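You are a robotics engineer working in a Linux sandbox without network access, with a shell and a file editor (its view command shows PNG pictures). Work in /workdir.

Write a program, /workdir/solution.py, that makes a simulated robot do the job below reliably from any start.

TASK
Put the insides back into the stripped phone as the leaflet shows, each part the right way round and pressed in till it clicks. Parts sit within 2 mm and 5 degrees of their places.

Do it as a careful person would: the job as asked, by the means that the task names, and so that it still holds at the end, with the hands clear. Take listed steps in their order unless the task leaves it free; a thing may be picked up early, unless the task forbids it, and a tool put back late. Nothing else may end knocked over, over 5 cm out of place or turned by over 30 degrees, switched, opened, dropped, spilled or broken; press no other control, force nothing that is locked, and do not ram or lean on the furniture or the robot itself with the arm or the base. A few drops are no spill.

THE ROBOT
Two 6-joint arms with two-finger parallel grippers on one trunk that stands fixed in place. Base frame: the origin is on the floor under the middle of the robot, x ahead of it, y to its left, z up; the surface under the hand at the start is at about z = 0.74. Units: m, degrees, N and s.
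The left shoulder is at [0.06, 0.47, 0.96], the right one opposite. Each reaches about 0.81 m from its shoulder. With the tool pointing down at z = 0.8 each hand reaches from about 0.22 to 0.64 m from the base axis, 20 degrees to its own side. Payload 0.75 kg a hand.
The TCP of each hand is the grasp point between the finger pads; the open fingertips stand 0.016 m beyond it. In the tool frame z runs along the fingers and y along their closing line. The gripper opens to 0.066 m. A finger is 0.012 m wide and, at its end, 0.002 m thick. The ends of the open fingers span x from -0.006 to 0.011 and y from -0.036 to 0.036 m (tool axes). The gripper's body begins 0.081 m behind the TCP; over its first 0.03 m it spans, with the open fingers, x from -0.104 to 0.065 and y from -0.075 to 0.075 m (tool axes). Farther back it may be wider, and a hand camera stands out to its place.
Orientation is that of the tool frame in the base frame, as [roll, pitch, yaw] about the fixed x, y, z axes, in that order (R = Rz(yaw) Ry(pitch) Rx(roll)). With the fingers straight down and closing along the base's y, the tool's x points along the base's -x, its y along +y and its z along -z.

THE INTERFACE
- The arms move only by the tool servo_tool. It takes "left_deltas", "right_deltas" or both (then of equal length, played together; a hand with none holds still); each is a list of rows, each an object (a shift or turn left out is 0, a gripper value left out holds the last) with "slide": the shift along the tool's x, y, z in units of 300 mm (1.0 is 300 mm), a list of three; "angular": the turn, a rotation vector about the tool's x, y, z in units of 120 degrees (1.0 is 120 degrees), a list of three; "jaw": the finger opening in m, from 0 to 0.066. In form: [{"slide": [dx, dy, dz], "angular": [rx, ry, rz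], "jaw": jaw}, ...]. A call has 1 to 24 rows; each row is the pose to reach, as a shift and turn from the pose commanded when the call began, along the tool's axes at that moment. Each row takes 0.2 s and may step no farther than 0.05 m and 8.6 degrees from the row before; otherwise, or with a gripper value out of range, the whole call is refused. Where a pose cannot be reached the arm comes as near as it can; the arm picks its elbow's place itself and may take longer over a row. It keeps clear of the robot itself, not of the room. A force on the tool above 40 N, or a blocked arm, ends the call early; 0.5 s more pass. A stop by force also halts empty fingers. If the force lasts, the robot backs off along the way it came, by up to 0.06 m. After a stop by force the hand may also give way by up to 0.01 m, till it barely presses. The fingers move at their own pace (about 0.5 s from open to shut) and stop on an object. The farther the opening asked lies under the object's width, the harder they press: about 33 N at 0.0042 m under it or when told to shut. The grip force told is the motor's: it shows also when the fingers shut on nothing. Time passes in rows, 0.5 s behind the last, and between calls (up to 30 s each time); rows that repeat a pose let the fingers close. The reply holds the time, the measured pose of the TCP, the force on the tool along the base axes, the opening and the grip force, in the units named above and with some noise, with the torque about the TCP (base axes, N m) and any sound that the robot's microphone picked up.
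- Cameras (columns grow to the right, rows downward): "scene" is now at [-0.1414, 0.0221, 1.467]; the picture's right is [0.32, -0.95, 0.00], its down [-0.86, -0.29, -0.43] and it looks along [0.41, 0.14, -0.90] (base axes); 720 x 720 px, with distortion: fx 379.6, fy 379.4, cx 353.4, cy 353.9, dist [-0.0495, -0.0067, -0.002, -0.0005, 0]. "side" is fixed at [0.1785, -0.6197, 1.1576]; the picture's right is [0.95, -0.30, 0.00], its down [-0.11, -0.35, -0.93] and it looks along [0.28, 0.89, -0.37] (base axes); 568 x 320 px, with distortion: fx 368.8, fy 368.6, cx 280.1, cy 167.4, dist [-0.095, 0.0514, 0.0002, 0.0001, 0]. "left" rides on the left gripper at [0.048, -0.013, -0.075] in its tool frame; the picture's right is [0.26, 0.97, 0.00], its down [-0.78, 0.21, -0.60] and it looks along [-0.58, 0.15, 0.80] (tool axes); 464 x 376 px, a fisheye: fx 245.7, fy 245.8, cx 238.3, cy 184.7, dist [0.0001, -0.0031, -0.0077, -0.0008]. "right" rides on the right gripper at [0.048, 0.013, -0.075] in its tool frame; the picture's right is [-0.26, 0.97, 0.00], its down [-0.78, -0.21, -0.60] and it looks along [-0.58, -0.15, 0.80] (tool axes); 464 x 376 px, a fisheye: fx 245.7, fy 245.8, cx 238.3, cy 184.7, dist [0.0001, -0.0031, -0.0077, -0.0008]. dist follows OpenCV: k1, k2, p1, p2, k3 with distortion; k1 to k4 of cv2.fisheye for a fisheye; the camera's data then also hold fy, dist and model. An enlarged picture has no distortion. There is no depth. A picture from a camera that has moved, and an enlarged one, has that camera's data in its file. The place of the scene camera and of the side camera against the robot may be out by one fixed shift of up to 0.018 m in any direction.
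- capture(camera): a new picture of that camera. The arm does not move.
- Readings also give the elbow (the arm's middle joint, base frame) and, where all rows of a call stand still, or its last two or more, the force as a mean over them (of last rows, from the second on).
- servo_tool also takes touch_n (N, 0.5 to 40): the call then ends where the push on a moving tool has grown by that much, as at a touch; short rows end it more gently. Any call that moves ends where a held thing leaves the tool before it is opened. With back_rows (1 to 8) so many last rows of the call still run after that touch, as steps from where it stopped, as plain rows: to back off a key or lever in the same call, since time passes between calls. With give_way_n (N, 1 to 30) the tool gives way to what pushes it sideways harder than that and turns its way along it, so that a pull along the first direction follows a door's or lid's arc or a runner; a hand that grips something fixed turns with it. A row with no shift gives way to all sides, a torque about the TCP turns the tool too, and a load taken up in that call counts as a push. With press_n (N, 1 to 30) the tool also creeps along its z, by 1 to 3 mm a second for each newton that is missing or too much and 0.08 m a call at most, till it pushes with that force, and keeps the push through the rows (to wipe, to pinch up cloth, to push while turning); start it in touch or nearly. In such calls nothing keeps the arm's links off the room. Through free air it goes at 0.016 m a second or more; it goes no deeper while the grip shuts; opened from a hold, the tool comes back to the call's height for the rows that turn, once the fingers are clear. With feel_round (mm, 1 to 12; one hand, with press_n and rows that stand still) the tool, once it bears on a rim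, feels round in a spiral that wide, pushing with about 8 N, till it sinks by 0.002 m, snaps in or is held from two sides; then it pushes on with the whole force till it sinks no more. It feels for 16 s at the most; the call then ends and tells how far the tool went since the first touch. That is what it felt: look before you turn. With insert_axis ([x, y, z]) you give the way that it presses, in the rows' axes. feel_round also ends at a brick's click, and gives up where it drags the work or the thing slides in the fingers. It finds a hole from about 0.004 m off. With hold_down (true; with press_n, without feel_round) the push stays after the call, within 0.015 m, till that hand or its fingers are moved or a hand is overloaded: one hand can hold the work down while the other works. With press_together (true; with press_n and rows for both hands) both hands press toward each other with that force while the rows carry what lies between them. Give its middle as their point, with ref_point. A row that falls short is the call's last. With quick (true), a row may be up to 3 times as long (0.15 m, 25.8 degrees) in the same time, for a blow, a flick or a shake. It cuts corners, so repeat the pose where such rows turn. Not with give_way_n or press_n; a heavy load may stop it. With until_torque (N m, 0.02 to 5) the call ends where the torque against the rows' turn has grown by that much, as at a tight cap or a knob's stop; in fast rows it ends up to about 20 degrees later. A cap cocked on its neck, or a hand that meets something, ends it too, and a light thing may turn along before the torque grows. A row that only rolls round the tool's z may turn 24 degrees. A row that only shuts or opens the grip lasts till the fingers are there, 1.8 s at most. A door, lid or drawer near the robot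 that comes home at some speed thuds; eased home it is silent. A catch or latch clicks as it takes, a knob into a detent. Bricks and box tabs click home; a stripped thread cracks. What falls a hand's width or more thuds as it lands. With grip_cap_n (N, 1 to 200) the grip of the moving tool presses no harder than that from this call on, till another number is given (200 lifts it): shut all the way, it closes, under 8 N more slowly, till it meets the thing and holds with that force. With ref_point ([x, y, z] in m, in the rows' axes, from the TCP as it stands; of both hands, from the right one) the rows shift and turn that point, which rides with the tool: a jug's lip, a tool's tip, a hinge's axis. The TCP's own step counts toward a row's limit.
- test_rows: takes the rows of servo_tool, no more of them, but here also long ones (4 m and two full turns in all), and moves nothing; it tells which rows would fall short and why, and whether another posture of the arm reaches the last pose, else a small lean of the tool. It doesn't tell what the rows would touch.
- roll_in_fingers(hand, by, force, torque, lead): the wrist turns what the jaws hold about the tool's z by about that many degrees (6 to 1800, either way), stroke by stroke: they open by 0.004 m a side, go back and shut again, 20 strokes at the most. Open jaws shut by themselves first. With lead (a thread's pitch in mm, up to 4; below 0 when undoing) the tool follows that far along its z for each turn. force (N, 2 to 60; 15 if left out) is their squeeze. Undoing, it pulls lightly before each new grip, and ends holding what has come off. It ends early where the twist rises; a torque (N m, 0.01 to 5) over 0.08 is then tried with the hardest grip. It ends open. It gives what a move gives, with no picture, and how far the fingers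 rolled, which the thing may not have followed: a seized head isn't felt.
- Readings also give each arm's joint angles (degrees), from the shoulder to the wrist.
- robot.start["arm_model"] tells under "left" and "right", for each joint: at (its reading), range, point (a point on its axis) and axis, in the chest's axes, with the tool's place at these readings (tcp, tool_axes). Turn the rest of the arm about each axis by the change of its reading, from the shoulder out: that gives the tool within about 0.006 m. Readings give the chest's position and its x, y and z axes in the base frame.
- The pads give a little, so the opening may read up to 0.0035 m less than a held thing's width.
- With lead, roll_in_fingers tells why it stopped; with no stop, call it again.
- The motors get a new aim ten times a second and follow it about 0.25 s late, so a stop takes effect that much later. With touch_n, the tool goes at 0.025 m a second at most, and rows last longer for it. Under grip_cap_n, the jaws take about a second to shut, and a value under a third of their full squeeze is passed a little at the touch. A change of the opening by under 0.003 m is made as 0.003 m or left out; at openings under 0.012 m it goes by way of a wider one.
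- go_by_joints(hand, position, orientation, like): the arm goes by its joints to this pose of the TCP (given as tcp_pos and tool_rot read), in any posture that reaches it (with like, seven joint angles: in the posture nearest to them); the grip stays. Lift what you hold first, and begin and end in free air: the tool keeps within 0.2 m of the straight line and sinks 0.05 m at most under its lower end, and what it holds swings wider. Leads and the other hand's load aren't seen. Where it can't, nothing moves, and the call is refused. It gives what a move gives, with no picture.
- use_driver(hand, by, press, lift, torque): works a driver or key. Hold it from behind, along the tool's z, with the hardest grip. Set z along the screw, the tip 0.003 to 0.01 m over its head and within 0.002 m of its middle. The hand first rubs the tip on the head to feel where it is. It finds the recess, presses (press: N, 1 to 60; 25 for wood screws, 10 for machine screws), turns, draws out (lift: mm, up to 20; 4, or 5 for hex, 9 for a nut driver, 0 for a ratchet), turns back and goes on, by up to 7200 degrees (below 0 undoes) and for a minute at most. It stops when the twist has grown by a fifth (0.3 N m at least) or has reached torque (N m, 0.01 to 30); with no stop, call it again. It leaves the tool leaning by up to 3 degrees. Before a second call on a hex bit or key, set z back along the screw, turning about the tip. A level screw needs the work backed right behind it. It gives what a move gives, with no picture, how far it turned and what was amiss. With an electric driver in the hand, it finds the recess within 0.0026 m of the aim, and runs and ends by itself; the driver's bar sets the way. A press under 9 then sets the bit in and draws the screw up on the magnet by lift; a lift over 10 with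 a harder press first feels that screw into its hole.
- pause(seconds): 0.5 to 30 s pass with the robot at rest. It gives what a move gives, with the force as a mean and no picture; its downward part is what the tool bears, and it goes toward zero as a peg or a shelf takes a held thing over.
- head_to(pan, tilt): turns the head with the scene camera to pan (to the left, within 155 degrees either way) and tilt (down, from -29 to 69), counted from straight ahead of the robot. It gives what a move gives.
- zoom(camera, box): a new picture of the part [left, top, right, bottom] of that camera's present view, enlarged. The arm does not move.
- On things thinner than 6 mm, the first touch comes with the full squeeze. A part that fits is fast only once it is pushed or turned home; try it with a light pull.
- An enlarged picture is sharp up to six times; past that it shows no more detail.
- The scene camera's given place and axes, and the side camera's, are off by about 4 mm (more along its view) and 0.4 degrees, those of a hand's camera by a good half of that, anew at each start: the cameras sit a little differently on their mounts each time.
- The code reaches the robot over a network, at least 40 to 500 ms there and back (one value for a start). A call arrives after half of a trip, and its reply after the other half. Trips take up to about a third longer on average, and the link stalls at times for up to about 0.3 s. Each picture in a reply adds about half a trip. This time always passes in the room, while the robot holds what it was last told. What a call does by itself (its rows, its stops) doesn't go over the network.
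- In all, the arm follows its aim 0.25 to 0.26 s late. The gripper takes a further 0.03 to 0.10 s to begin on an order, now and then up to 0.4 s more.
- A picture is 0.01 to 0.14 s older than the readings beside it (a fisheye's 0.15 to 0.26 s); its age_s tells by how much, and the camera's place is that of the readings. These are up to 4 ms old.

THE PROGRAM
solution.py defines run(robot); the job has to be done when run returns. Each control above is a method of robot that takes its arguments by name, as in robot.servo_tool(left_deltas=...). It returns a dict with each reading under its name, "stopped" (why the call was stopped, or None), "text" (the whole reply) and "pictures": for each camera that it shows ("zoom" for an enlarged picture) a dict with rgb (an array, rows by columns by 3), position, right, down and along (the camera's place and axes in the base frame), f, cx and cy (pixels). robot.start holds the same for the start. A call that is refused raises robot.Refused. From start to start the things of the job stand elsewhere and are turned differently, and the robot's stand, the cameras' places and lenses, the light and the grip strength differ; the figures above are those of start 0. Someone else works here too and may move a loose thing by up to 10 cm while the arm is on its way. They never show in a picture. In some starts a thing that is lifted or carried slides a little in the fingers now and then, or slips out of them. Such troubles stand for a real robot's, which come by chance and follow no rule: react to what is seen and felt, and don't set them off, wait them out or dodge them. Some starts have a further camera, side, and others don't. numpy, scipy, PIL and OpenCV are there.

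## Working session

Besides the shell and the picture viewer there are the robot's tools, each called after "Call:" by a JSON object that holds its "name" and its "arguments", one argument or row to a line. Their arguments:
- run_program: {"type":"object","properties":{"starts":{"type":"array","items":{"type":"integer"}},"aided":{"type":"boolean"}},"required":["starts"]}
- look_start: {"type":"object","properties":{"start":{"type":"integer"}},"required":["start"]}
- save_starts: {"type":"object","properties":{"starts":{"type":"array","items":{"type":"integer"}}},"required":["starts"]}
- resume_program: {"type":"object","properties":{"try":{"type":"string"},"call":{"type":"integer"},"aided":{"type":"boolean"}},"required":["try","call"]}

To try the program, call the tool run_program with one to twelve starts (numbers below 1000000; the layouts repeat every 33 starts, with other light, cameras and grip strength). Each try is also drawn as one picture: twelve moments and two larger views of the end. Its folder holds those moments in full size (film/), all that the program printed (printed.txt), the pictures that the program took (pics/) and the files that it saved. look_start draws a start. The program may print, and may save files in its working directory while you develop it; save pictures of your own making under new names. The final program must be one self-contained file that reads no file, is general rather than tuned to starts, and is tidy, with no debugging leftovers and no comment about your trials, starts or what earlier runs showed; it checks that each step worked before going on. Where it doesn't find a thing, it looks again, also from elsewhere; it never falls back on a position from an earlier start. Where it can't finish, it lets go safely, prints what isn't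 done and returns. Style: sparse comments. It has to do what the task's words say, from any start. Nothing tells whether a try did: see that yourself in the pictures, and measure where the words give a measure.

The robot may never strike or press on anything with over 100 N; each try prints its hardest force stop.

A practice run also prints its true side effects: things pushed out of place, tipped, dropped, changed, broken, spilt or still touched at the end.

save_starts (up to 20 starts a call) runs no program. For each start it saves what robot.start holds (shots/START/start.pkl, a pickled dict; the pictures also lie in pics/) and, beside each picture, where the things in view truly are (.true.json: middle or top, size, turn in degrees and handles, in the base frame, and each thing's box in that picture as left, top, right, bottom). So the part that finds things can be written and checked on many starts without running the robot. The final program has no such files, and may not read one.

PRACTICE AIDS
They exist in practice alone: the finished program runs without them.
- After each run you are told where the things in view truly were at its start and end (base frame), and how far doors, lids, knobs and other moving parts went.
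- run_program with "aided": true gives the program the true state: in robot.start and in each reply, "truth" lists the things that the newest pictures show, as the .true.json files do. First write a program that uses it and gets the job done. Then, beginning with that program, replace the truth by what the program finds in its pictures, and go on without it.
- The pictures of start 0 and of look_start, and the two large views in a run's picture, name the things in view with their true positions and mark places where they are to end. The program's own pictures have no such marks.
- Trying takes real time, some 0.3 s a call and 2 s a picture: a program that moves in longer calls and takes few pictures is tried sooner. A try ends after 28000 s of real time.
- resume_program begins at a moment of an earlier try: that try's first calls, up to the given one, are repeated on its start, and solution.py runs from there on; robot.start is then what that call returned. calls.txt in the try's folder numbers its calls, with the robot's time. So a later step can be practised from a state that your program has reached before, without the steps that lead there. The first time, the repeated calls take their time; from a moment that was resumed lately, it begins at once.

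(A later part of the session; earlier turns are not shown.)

View /workdir/tmp/m.png

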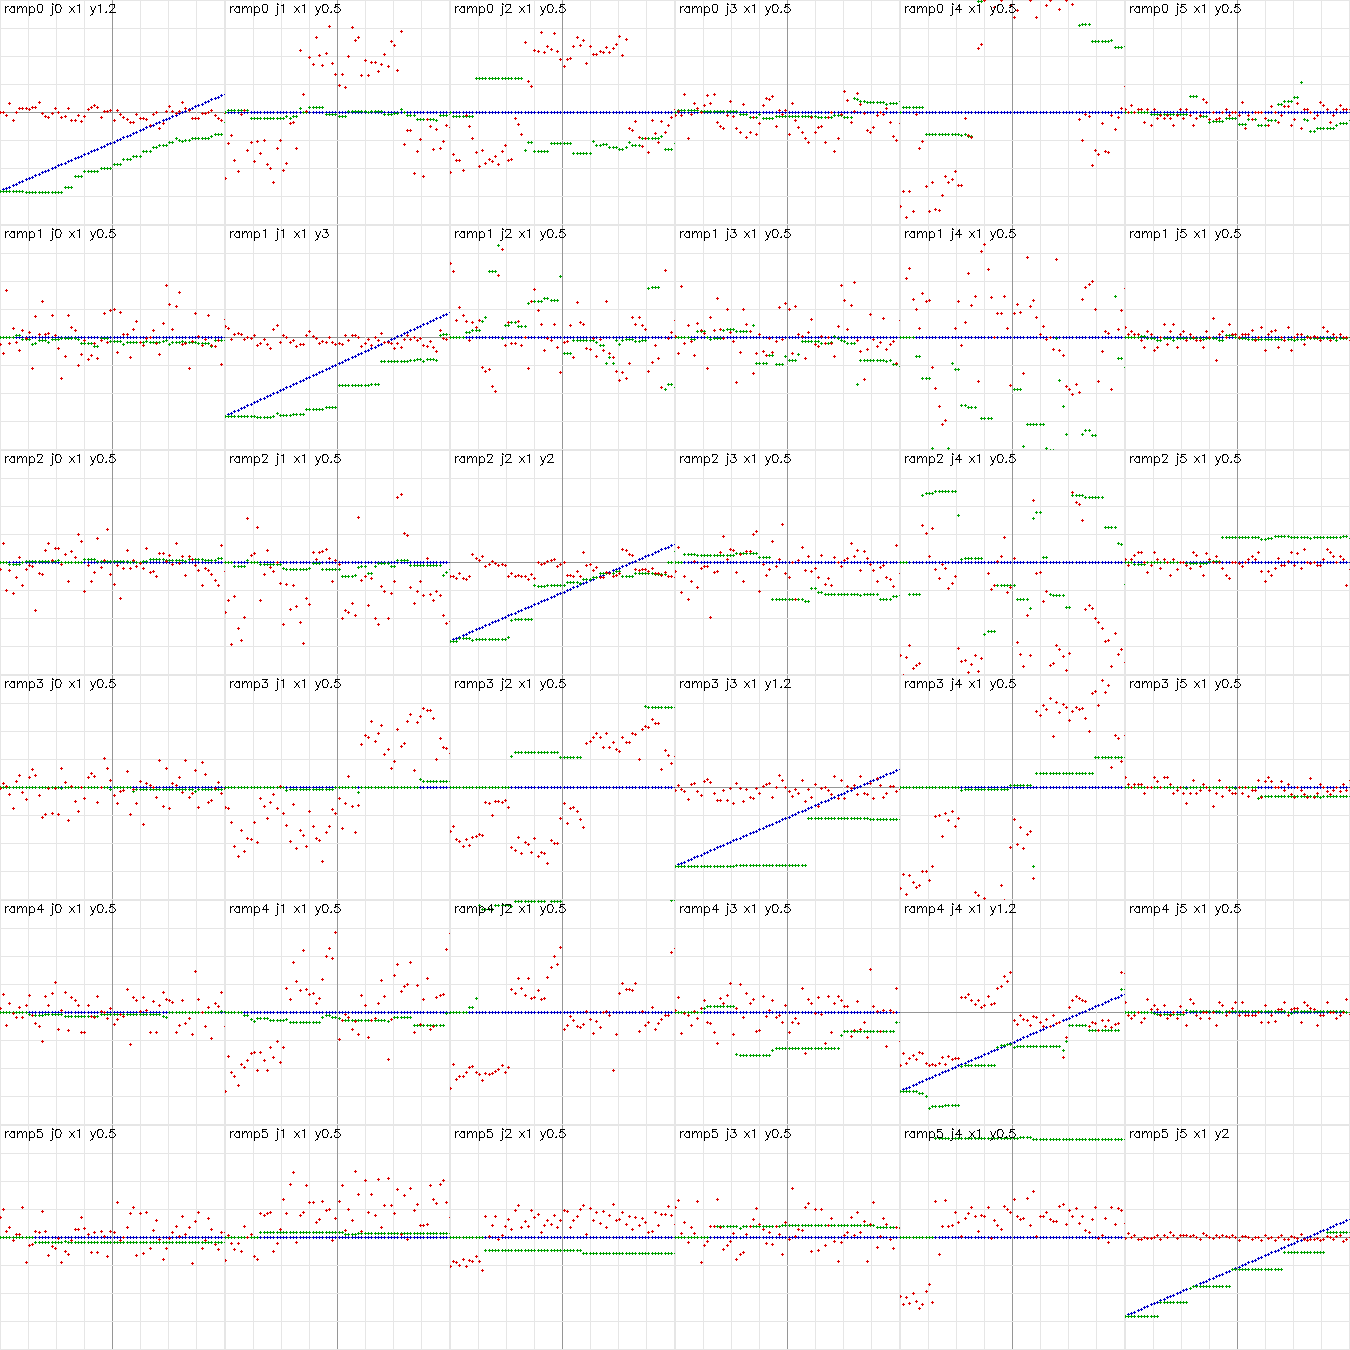

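```bash
cd /workdir && ls && wc -l src/*.py && cat mk.sh
```

```text
__pycache__
bak
dev
mk.sh
pics
runs
sb.sh
shots
sl.sh
solution.py
src
start0
sy.sh
tmp
   63 src/a_geom.py
   54 src/b_models.py
  212 src/c_vision.py
  113 src/c_wmodels.py
  144 src/d_arm.py
  182 src/e_hand.py
   92 src/f_plan.py
  105 src/f_survey.py
  206 src/g_job.py
 1171 total
#!/bin/sh
cd /workdir; for f in src/*.py "$@"; do cat $f; echo; echo; done > solution.py; python3 -m py_compile solution.py
```

```bash
cd /workdir && cat src/a_geom.py src/b_models.py src/d_arm.py
```

```text
"""Refits the thirteen parts of a stripped phone in the leaflet's order.

Lengths are in mm and poses are 4 x 4 matrices.  The arms' readings are too coarse for the pockets,
so every grasp and every placing is aimed by fitting edge models to enlarged hand-camera pictures.
"""
import itertools

import cv2
import numpy as np
from scipy.spatial.transform import Rotation

inv = np.linalg.inv
norm = np.linalg.norm


def pose(p=(0, 0, 0), R=None):
    T = np.eye(4)
    T[:3, 3] = p
    if R is not None:
        T[:3, :3] = R
    return T


def rot(v):
    return cv2.Rodrigues(np.array(v, float))[0]


def rotvec(R):
    return Rotation.from_matrix(R[:3, :3]).as_rotvec()


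def flat(x=0.0, y=0.0, z=0.0, yaw=0.0):
    return pose((x, y, z), rot((0, 0, np.radians(yaw))))


def yaw_of(T):
    return np.degrees(np.arctan2(T[1, 0] - T[0, 1], T[0, 0] + T[1, 1]))


def tilt_of(T):
    return np.degrees(np.arccos(np.clip(T[2, 2], -1, 1)))


def apply(T, P):
    return np.asarray(P, float) @ T[:3, :3].T + T[:3, 3]


def twist(T):
    return np.r_[T[:3, 3], rotvec(T)]


def untwist(d):
    return pose(d[:3], rot(d[3:]))


def wrap(angle):
    return (angle + 180) % 360 - 180


def corners(w, h, z=0.0):
    return np.array([(a * w / 2, b * h / 2, z) for a, b in ((-1, -1), (1, -1), (1, 1), (-1, 1))])


ORANGE, GOLD, BLACK, GLASS = (230, 125, 40), (200, 160, 50), (45, 42, 45), (55, 55, 110)
STEEL, GREY, WHITE = (175, 170, 180), (130, 128, 132), (205, 198, 198)


def plug(y, w, h, z):
    return [(0, y, w, h, 0, z, z, ORANGE), (0, y, 0.61 * w, 0.65 * h, 0, z + 0.15, z + 0.2, GOLD)]


def grille(y, w, count, z):
    return [(0, y + 1.81 * i, w, 0.86, 0, z, z, GREY) for i in range(count)]


def camera_module(w, h, top, colour, lens):
    return [(0, 0, w, h, 1, 0.25, top - 1.15, colour), (0, 2, lens, lens, lens, top - 0.65, top - 0.3, BLACK),
            (0, 2, 0.567 * lens, 0.567 * lens, lens, top + 0.15, top + 0.15, GLASS)
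            ] + plug(2 - h / 2, 0.69 * w, 3.27, top - 0.85)


# Each part is a stack of slabs (x, y, width, length, corner radius, foot, top, colour), its body first.
SHAPES = {
    "main board": [(0, 0, 34, 46, 1, 1.1, 1.95, (40, 110, 65)), (-4, -12, 18, 11, 0.3, 3.4, 3.5, STEEL),
                   (3, 8, 14, 14, 0.3, 2.1, 3.35, BLACK), (12.5, -12, 3, 11, 0, 3.5, 3.5, GOLD),
                   (-11, 17, 7, 3, 0, 3.5, 3.5, GOLD)],
    "charging board": [(0, 0, 11, 54, 1, 1.1, 1.85, (45, 80, 150)), (0, -17, 5, 5, 0.3, 2.25, 3.15, BLACK),
                       (1.5, 0, 8, 9, 0.3, 3.25, 3.3, STEEL), (-2, 18, 3, 9, 0, 3.3, 3.3, GOLD)],
    "earpiece": [(0, 0, 9, 22, 1, 0.4, 4.45, BLACK)] + plug(8.2, 6.2, 4.4, 4.65) + grille(-8, 5.35, 6, 4.6),
    "front camera": camera_module(9, 16, 5, (170, 50, 40), 7.3),
    "main camera": camera_module(15, 18, 7, (150, 145, 155), 11.33),
    "wide camera": camera_module(13, 18, 6.5, (170, 135, 40), 10.5),
    "zoom camera": camera_module(12, 18, 6.5, WHITE, 9.7),
    "loudspeaker": [(0, 0, 13, 34, 1, 0.6, 3.35, BLACK)] + plug(14.15, 9, 4.4, 3.6) + grille(-14.1, 7.8, 10, 3.55),
    "vibration motor": [(0, 0, 13, 24, 1, 0.25, 3.2, WHITE)] + plug(-9.2, 8.95, 4.35, 3.45),
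    "battery": [(0, 0, 67.8, 57.8, 2, 0.8, 3.7, BLACK), (-28, 0, 10, 56, 1, 4.25, 4.3, (230, 190, 40))],
    "board shield": [(0, 0, 32, 44, 1.5, 0.9, 1.3, STEEL), (-7, -10, 12, 18, 1, 1.5, 1.5, BLACK)],
    "speaker cover": [(0, 0, 25, 56, 2, 0.9, 1.25, GREY), (6, -17, 8, 14, 1, 1.4, 1.4, GOLD)],
    "charging coil": [(0, 0, 46, 46, 5, 0.2, 1.0, BLACK), (0, 0, 40.85, 40.85, 41, 1.15, 1.15, ORANGE),
                      (0, 0, 20.9, 20.9, 21, 1.2, 1.2, BLACK), (-19, -17, 6, 8, 0, 1.15, 1.15, ORANGE)],
}

# The leaflet's order, and each part's place in the phone's frame.
PLACES = {
    "main board": (-45, -9.5), "charging board": (67, 0), "front camera": (-68.5, -22), "earpiece": (-68.5, 1),
    "main camera": (-65, 24.5), "wide camera": (-49, 24.5), "zoom camera": (-34.5, 24.5),
    "vibration motor": (53, 19), "loudspeaker": (53, -15), "battery": (9.5, 0),
    "charging coil": (9.5, 0), "speaker cover": (60, 0), "board shield": (-45, -9.5),
}
COVERS = {"charging coil": 7.3, "speaker cover": 6.6, "board shield": 6.6}
FLOOR, RIBS, RIM = 3.0, 4.8, 7.5
MAT, PLATE, PEDESTAL = -20.0, -15.3, -7.0
REST_SIZES = ((150, 250), (150, 180))
DECK = (380, 1500, 838)  # the plate that bears the arms, in the base frame
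LET_GO = 3.0
DROP = 2.9
HEADROOM = 1.2
TIP = pose((4, 0, 16), np.diag([-1.0, 1, -1]))
JOINTS = [0, 1, 3, 4, 5, 6]
BAND = np.radians([0.15, 0.85, 0.25, 0.13, 0.17, 0.18])
STIFFNESS = 1000 * np.array([250, 220, 330, 80, 125, 40])  # N mm per radian
CLEAR = 38.0


class Setback(Exception):
    """A step didn't work."""


def turn(axis, u, v):
    return np.arctan2(axis @ np.cross(u, v), u @ v - (axis @ u) * (axis @ v))


class Chain:
    """An arm's kinematics, out to the tip frame: between the fingertips, z up the fingers, y across."""

    def __init__(self, model, chest):
        self.at, self.range = np.radians(model["at"])[JOINTS], np.radians(model["range"])[JOINTS]
        self.point = apply(chest, 1000 * np.array(model["point"])[JOINTS])
        self.axis = np.array(model["axis"])[JOINTS] @ chest[:3, :3].T
        self.axis /= norm(self.axis, axis=1, keepdims=True)
        axes = Rotation.from_matrix(np.transpose(model["tool_axes"])).as_matrix()
        self.home = chest @ pose(1000 * np.array(model["tcp"]), axes) @ TIP
        self.shoulder, self.wrist = self.point[1], apply(inv(self.home), self.point[4])

    def links(self, q):
        T, axes, points = np.eye(4), [], []
        for axis, point, angle in zip(self.axis, self.point, q - self.at):
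            axes.append(T[:3, :3] @ axis)
            points.append(apply(T, point))
            R = rot(axis * angle)
            T = T @ pose(point - R @ point, R)
        return T @ self.home, np.array(axes), np.array(points)

    def solve(self, T):
        """Joint angles for a tip pose, or None where it is out of reach."""
        a, upper, fore = self.axis, self.point[2] - self.shoulder, self.point[4] - self.point[2]
        w = apply(T, self.wrist) - self.shoulder
        bend = (w @ w - upper @ upper - fore @ fore) / (2 * norm(upper) * norm(fore))
        if abs(bend) > 0.975:
            return None
        d = np.zeros(6)
        d[0] = turn(a[0], upper + fore, w)
        d[2] = np.arccos(bend) - turn(a[2], upper, fore)
        d[1] = turn(a[1], upper + rot(a[2] * d[2]) @ fore, rot(-a[0] * d[0]) @ w)
        R = (rot(a[0] * d[0]) @ rot(a[1] * d[1]) @ rot(a[2] * d[2])).T @ T[:3, :3] @ self.home[:3, :3].T
        d[4] = np.arccos(np.clip(a[3] @ R @ a[5], -1, 1)) - turn(a[4], a[3], a[5])
        d[3] = turn(a[3], rot(a[4] * d[4]) @ a[5], R @ a[5])
        d[5] = turn(a[5], a[4], (rot(a[3] * d[3]) @ rot(a[4] * d[4])).T @ R @ a[4])
        q = np.radians(wrap(np.degrees(self.at + d)))
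        return q if np.all((q > self.range[:, 0] + 0.02) & (q < self.range[:, 1] - 0.02)) else None


class Arm(Chain):
    """Drives the readings to a pose, allowing for the band within which each joint sticks."""

    def __init__(self, robot, hand):
        start = robot.start
        super().__init__(start["arm_model"][hand],
                         pose(1000 * np.array(start["chest position"]), np.transpose(start["chest axes"])))
        self.robot, self.hand = robot, hand
        self.sag, self.band = np.radians([0, 1.2, 0.25, 0, 0.05, 0]), BAND
        self.extra, self.clicks = np.zeros(6), 0
        self.read(start)
        self.aim = self.q - self.sag

    def read(self, reply):
        def value(name):
            return np.array(reply[f"{self.hand}_{name}"], float)

        self.reply, self.angles, self.force = reply, value("joint angles"), value("ft_force")
        self.clicks += any(line.startswith("heard") and ("snap" in line or "click" in line)
                           for line in reply.get("text", "").splitlines())
        self.still = False
        self.width, self.squeeze = 1000 * value("gripper_width"), value("gripper_force")
        tcp = pose(1000 * value("tcp_pos"), Rotation.from_euler("xyz", value("tool_rot"), degrees=True).as_matrix())
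        q = np.radians(self.angles[JOINTS])
        T, axes, points = self.links(q)
        T = T @ inv(TIP)
        J = np.vstack([np.cross(axes, T[:3, 3] - points).T, np.degrees(axes.T), np.degrees(np.eye(6))])
        off = np.r_[(tcp - T)[:3, 3], np.degrees(rotvec(tcp @ inv(T))), np.zeros(6)]
        self.q = q + np.linalg.lstsq(J, off, rcond=None)[0]
        self.tip = self.links(self.q)[0]

    def command(self, aim, wanted):
        T, before = self.links(aim)[0] @ inv(TIP), self.q
        like = self.angles.copy()
        like[JOINTS] = np.degrees(aim)
        try:
            self.read(self.robot.go_by_joints(
                hand=self.hand, position=(T[:3, 3] / 1000).tolist(), like=like.tolist(),
                orientation=Rotation.from_matrix(T[:3, :3]).as_euler("xyz", degrees=True).round(4).tolist()))
        except self.robot.Refused as refusal:
            raise Setback(str(refusal)) from refusal
        if self.reply["stopped"]:
            self.aim = self.q
            raise Setback(self.reply["stopped"])
        self.aim, moved, way = aim, self.q - before, np.sign(wanted)
        slid = moved * way > np.radians([0.015, 0.08, 0.06, 0.06, 0.06, 0.08])
        self.extra = np.where(slid, 0, np.clip(self.extra * way, 0, 0.007) + 0.3 * BAND) * way
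        if np.abs(moved).max() < 0.1:
            off = (self.q - aim - self.sag + way * self.band) * slid
            self.sag += 0.3 * off
            self.band = np.clip(self.band - 0.2 * way * off, 0.5 * BAND, 2 * BAND)

    def step(self, change):
        """Moves the joints by `change`, holding the idle ones in the middle of their bands."""
        way, centred = np.sign(change), self.q + change - self.sag
        aim = centred + way * (self.band + np.maximum(self.extra * way, 0))
        if not change[1::2].any():
            # A command that keeps the last one's orientation lands with much less scatter.
            keep = self.links(self.aim)[0]
            if np.any(np.abs(self.turned(centred, keep) - centred) > np.radians([1, 0.35, 1, 0.12, 1, 0.2])):
                keep = self.links(centred)[0]
            aim = self.turned(aim, keep)
        self.command(aim, change)

    def turned(self, q, T):
        q = q.copy()
        for _ in range(3):
            now, axes, _ = self.links(q)
            q[1::2] += np.linalg.solve(axes[1::2].T, rotvec(T @ inv(now)))
        return q

    def error(self, T, point):
        return np.r_[apply(T, point) - apply(self.tip, point), np.degrees(rotvec(T @ inv(self.tip)))]

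    def nudge(self, T, within, point=(0, 0, 0)):
        """One step toward T by the joints that are worth unsticking for it."""
        _, axes, points = self.links(self.q)
        J = np.vstack([np.cross(axes, apply(self.tip, point) - points).T, np.degrees(axes.T)]) / np.c_[within]
        error = self.error(T, point) / within
        best, lowest = None, np.inf
        for code in range(1, 64):
            free = (code >> np.arange(6)) & 1 > 0
            change = np.zeros(6)
            change[free] = np.linalg.lstsq(J[:, free], error, rcond=None)[0]
            left = np.abs(J @ change - error)
            cost = 0.3 * left @ left + 30 * max(left.max() - 0.85, 0) + 0.1 * free.sum() + free[1::2].any() + free[1]
            if cost < lowest:
                best, lowest = change, cost
        self.step(best)
```

```bash
cd /workdir && cat src/e_hand.py src/f_plan.py
```

```text
def camera_pose(picture):
    axes = np.c_[picture["right"], picture["down"], picture["along"]]
    return pose(1000 * np.array(picture["position"]), Rotation.from_matrix(axes).as_matrix())


class Hand(Arm):
    """An arm with its camera, commanded in the phone's frame; sightings correct its readings."""

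    def __init__(self, robot, hand):
        super().__init__(robot, hand)
        self.lens = robot.start["pictures"][hand]
        self.mount = inv(self.tip) @ camera_pose(self.lens)
        self.frame, self.slant, self.calibrated = np.eye(4), np.eye(3), False

    @property
    def place(self):
        T = inv(self.frame) @ self.tip
        return pose(T[:3, 3], self.slant @ T[:3, :3])

    @property
    def camera(self):
        return self.place @ self.mount

    def reading(self, T):
        return self.frame @ pose(T[:3, 3], self.slant.T @ T[:3, :3])

    def correct(self, T):
        axes = self.frame[:3, :3]
        self.slant = T[:3, :3] @ self.tip[:3, :3].T @ axes
        self.frame = pose(self.tip[:3, 3] - axes @ T[:3, 3], axes)

    def outward(self, point):
        out = (point - apply(inv(self.frame), self.shoulder)) * (1, 1, 0)
        return out / norm(out)

    def attainable(self, T, point=(0, 0, 0), spare=0.0, leans=range(50)):
        """T, leant about a point of the tool as far as the arm needs, with that lean and the joints."""
        centre = apply(T, point)
        out = self.outward(centre)
        for lean in leans:
            U = pose(centre, rot(np.cross(out, (0, 0, np.radians(lean))))) @ pose(-centre) @ T
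            q = self.solve(self.reading(pose(spare * out) @ U))
            if q is not None:
                return U, lean, q
        raise Setback("out of reach")

    def go(self, T, within=3.0):
        T, _, q = self.attainable(T)
        for _ in range(4):
            if np.abs(self.error(self.reading(T), (0, 0, 0))).max() < within:
                break
            self.step(q - self.q)

    def settle(self, T, within, point=(0, 0, 0)):
        """Creeps to T; gives False where something bears the hand before it gets there."""
        T, stalls = self.reading(self.attainable(T, point)[0]), 0
        for _ in range(28):
            error = self.error(T, point)
            if np.any(np.abs(error) > within) and stalls <= 2:
                self.nudge(T, np.array(within), point)
                high = self.error(T, point)[2] < min(error[2] + 0.15, -within[2])
                stalls = stalls + 1 if high and self.extra[1] > 0 else 0
            elif not self.still:
                self.rest()
        self.rest()
        return stalls <= 2

    def rise(self, height=CLEAR):
        T = self.place
        if T[2, 3] < height - 4:
            self.step(np.radians([0, -0.05, 0, 0, 0, 0]))
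            self.go(flat(z=height - T[2, 3]) @ T)

    def travel(self, T):
        """Goes over everything on the table to above T."""
        self.rise()
        T, _, goal = self.attainable(flat(z=max(CLEAR - T[2, 3], 0)) @ T)
        way = np.linspace(self.q, goal, 7)[1:-1]
        poses = [inv(self.frame) @ self.links(q)[0] for q in way]
        if min(U[2, 3] for U in poses) < CLEAR - 6:
            for q, U in zip(way, poses):
                q[1] -= max(CLEAR + 5 - U[2, 3], 0) / norm(((self.frame @ U)[:3, 3] - self.shoulder)[:2])
                self.step(q - self.q)
        self.go(T)

    def rest(self):
        if not self.still:
            self.read(self.robot.pause(seconds=0.5))
            self.still = True

    def jaw(self, opening, squeeze=15):
        rows = [{"jaw": float(np.clip(opening, 0, 66)) / 1000}] * 2
        self.read(self.robot.servo_tool(**{f"{self.hand}_deltas": rows}, grip_cap_n=squeeze))

    def view(self, points):
        """An enlarged picture round points given in the camera's frame."""
        r = np.hypot(points[:, 0], points[:, 1]) + 1e-9
        uv = points[:, :2] * (np.arctan2(r, points[:, 2]) / r)[:, None] * self.lens["f"]
        uv += self.lens["cx"], self.lens["cy"]
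        low = np.clip(uv.min(0), (30, 0), (390, 290))
        high = np.clip(uv.max(0), low + 36, (440, 340))
        return View(self.robot.zoom(camera=self.hand, box=[int(a) for a in (*low, *high)])["pictures"]["zoom"])

    def look(self, points):
        """A view of points in the phone's frame, with the fingers masked."""
        self.rest()
        view = self.view(apply(inv(self.camera), points))
        for side in (-1, 1):
            hull = np.vstack([finger(side, self.width, up) for up in (0, 65)])
            view.cover(apply(inv(self.mount), hull), 2 + 0.003 * view.f)
        return view

    def calibrate(self):
        """Finds the camera's place against the fingertips from their outlines, before several backgrounds."""
        T, here, views, widths = inv(self.mount), self.place, [], []
        around = np.vstack([corners(20, 18, -6), corners(20, 26, 24)])
        for x, y in ((0, 0), (-35, 0), (0, -35), (35, 0)):
            self.go(flat(x, y) @ here)
            self.rest()
            views += [self.view(apply(T @ flat(0, side * self.width / 2), around)) for side in (-1, 1)]
            widths.append(self.width)
        fit = max((Fit(views, finger_edges(np.mean(widths)), T @ flat(x, y, z), 3, (5, 5, 5, 0.1, 0.1, 0.1))
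                   for x in (-2, 2) for y in (-2, 2) for z in (-6, -1, 4)), key=lambda fit: fit.quality)
        if fit.quality < 0.55:
            raise Setback("the fingertips aren't to be seen")
        self.mount, self.calibrated = inv(fit.T), True
        return fit.quality

    def feel(self, depth=20):
        """Sinks till something bears the hand."""
        T, stalls = self.place, 0
        while stalls < 2 and self.place[2, 3] > T[2, 3] - depth:
            z = self.place[2, 3]
            self.step(self.attainable(flat(z=z - 1.5 - T[2, 3]) @ T)[2] - self.q)
            stalls = stalls + 1 if self.place[2, 3] > z - 0.3 else 0

    def push(self, T, point):
        """Sets a point of the tool down at pose T and bears straight down on it, harder till it clicks."""
        clicks = self.clicks
        self.settle(flat(z=1.5) @ T, (0.4, 0.4, 0.6, 1.5, 1.5, 3), point)
        self.step(self.attainable(flat(z=-0.5) @ T, point)[2] - self.q)
        rest, (tip, axes, points) = self.q - self.sag, self.links(self.q)
        load = -np.cross(axes, apply(tip, point) - points)[:, 2] / STIFFNESS
        for force in (10, 16, 22, 27, 31, 35):
            self.command(rest + force * load, np.zeros(6))
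            if self.clicks > clicks or norm(self.force) > 35:
                break
        self.command(rest + 4 * load, np.zeros(6))
        return self.clicks > clicks


class Head:
    """The scene camera."""

    def __init__(self, robot):
        self.robot, self.lens, self.frame = robot, robot.start["pictures"]["scene"], np.eye(4)

    @property
    def camera(self):
        return inv(self.frame) @ camera_pose(self.lens)

    def face(self, point):
        x, y, z = apply(self.frame, point) - camera_pose(self.lens)[:3, 3]
        self.robot.head_to(pan=float(np.degrees(np.arctan2(y, x))),
                           tilt=float(min(np.degrees(np.arctan2(-z, np.hypot(x, y))), 68)))
        self.lens = self.robot.capture(camera="scene")["pictures"]["scene"]

    def look(self, points):
        P = apply(inv(self.camera), points)
        uv = self.lens["f"] * P[:, :2] / P[:, 2:] + (self.lens["cx"], self.lens["cy"])
        size = np.array(np.shape(self.lens["rgb"])[1::-1])
        low = np.clip(uv.min(0), 0, size - 60)
        high = np.clip(uv.max(0), low + 50, size - 1)
        return View(self.robot.zoom(camera="scene", box=[int(a) for a in (*low, *high)])["pictures"]["zoom"])


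def sight(eye, model, W, radius, views=None, others=(), **options):
    """Looks for a thing within `radius` mm of the pose W; gives its pose and how well it fits."""
    views = views or [eye.look(apply(W, corners(*[1.5 * model.radius + 2 * radius + 8] * 2)))]
    back = inv(eye.camera)
    fit = model.find(views, back @ W, radius, others=[(other, back @ T) for other, T in others], **options)
    return eye.camera @ fit.T, fit.score
def body(name):
    """A part's width, length and the height of its sides."""
    slab = SHAPES[name][0]
    return slab[2], slab[3], max(slab[6], 1.5)


def height(name):
    return max(slab[6] for slab in SHAPES[name])


def seat(name):
    return flat(*PLACES[name], COVERS.get(name, FLOOR))


def block(name, W):
    return W, *body(name)[:2], W[2, 3] + height(name)


# What the hand must keep out of, as (pose, width, length, top); the last stands for all behind the mat.
FIXTURES = [(flat(), 178, 100, RIBS), (flat(), 190, 112, -0.5), (flat(), 244, 26, -13), (flat(), 3000, 3000, MAT),
            *[(flat(0, 35.7 * side), 152, 2.6, RIM) for side in (-1, 1)],
            *[(flat(75 * side), 2.1, 74, RIM) for side in (-1, 1)], (flat(0, 650), 3000, 1000, 300)]


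def overlap(points, obstacles, margin):
    """How far points have to be raised to clear the obstacles; negative where there is room under them."""
    depth = -np.inf
    for T, w, h, top in obstacles:
        local = np.abs((points - T[:3, 3]) @ T[:3, :3])
        inside = (local[:, 0] < w / 2 + margin) & (local[:, 1] < h / 2 + margin)
        if inside.any():
            depth = max(depth, top - points[inside, 2].min())
    return depth


def hand_overlap(T, span, gap, obstacles):
    """The same for a hand at T whose fingers open by `gap` from `span`."""
    up, along, across = np.meshgrid([0, 1, 2, 4, 7, 12, 20, 30], np.linspace(0, 1, 7), np.linspace(0, 1, 4))
    inner, outer = span / 2 + 0.1 * up, (span + gap) / 2 + 1.6 + 0.47 * up
    points = np.stack([-5 - 0.19 * up + along * (10 + 0.54 * up), inner + across * (outer - inner), up], -1)
    fingers = np.vstack([points.reshape(-1, 3) * (1, side, 1) for side in (-1, 1)])
    palm = [(x, y, z) for x, half, z in ((108, 30, 97), (30, 75, 85), (-60, 75, 80)) for y in (-half, 0, half)]
    return max(overlap(apply(T, fingers), obstacles, 0.3), overlap(apply(T, palm), obstacles, 15) + 4)


class Grasp:
    """A way to hold a part; it leans away from the hand's camera, about the line of closing."""

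    def __init__(self, name, yaw, lean, share):
        w, h, self.top = body(name)
        self.name, self.lean = name, lean
        self.span, length = (h, w) if yaw % 180 == 0 else (w, h)
        self.offset = share * min(max(length / 2 - 6, 0), 20)
        corner = (self.offset + max(5 - lean / 6, 1), 0, 0)
        self.low = flat(yaw=yaw) @ pose(corner, rot((0, np.radians(lean), 0))) @ flat(-5)


class Move:
    """One hand's carrying of a part from `start` to `goal`, with a cost for how awkward it is."""

    def __init__(self, hand, grasp, start, goal, obstacles):
        self.hand, self.grasp, self.goal = hand, grasp, goal
        self.cost = (max(grasp.lean - 10, 0) / 18) ** 2 + (grasp.offset / 25) ** 2 + abs(grasp.lean - 10) / 100
        for W, leans in ((start, (0, 2)), (goal, (0, 2, 4, 7, 10, 14))):
            _, lean, q = hand.attainable(W @ grasp.low, spare=8, leans=leans)
            self.cost += lean * (0.25 + grasp.span / 100) + 5 * (abs(q[5]) > 2.85) + max(0.45 - abs(q[4]), 0) * 4
        best = grasp.top - 2.2
        wanted = hand_overlap(goal @ grasp.low, grasp.span, LET_GO, obstacles) + HEADROOM
        options = []
        for gap in (min(10, 66 - grasp.span), 5, 2.5):
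            lowest = hand_overlap(start @ grasp.low, grasp.span, gap, obstacles) + 0.2
            level = max(min(max(wanted, 0.3), best), lowest)
            cost = (10 - gap) / 20 + max(level - best, 0) ** 2 + 20 * (level > grasp.top - 0.5)
            options.append((cost + 0.1 * max(wanted - level, 0) ** 2, gap, level))
        cost, self.gap, level = min(options)
        self.cost += cost + (level > best) * grasp.span / 60
        self.T = flat(z=level) @ grasp.low


def best_move(hands, name, start, goal, obstacles):
    moves = []
    for hand, yaw, share in itertools.product(hands, (0, 90, 180, 270), (0, 0.5, 1)):
        cost = np.inf
        for lean in range(0, 41, 5):
            try:
                moves.append(Move(hand, Grasp(name, yaw, lean, share), start, goal, obstacles))
            except Setback:
                continue
            if moves[-1].cost > cost:
                break
            cost = moves[-1].cost
    return min(moves, key=lambda move: move.cost, default=None)
```

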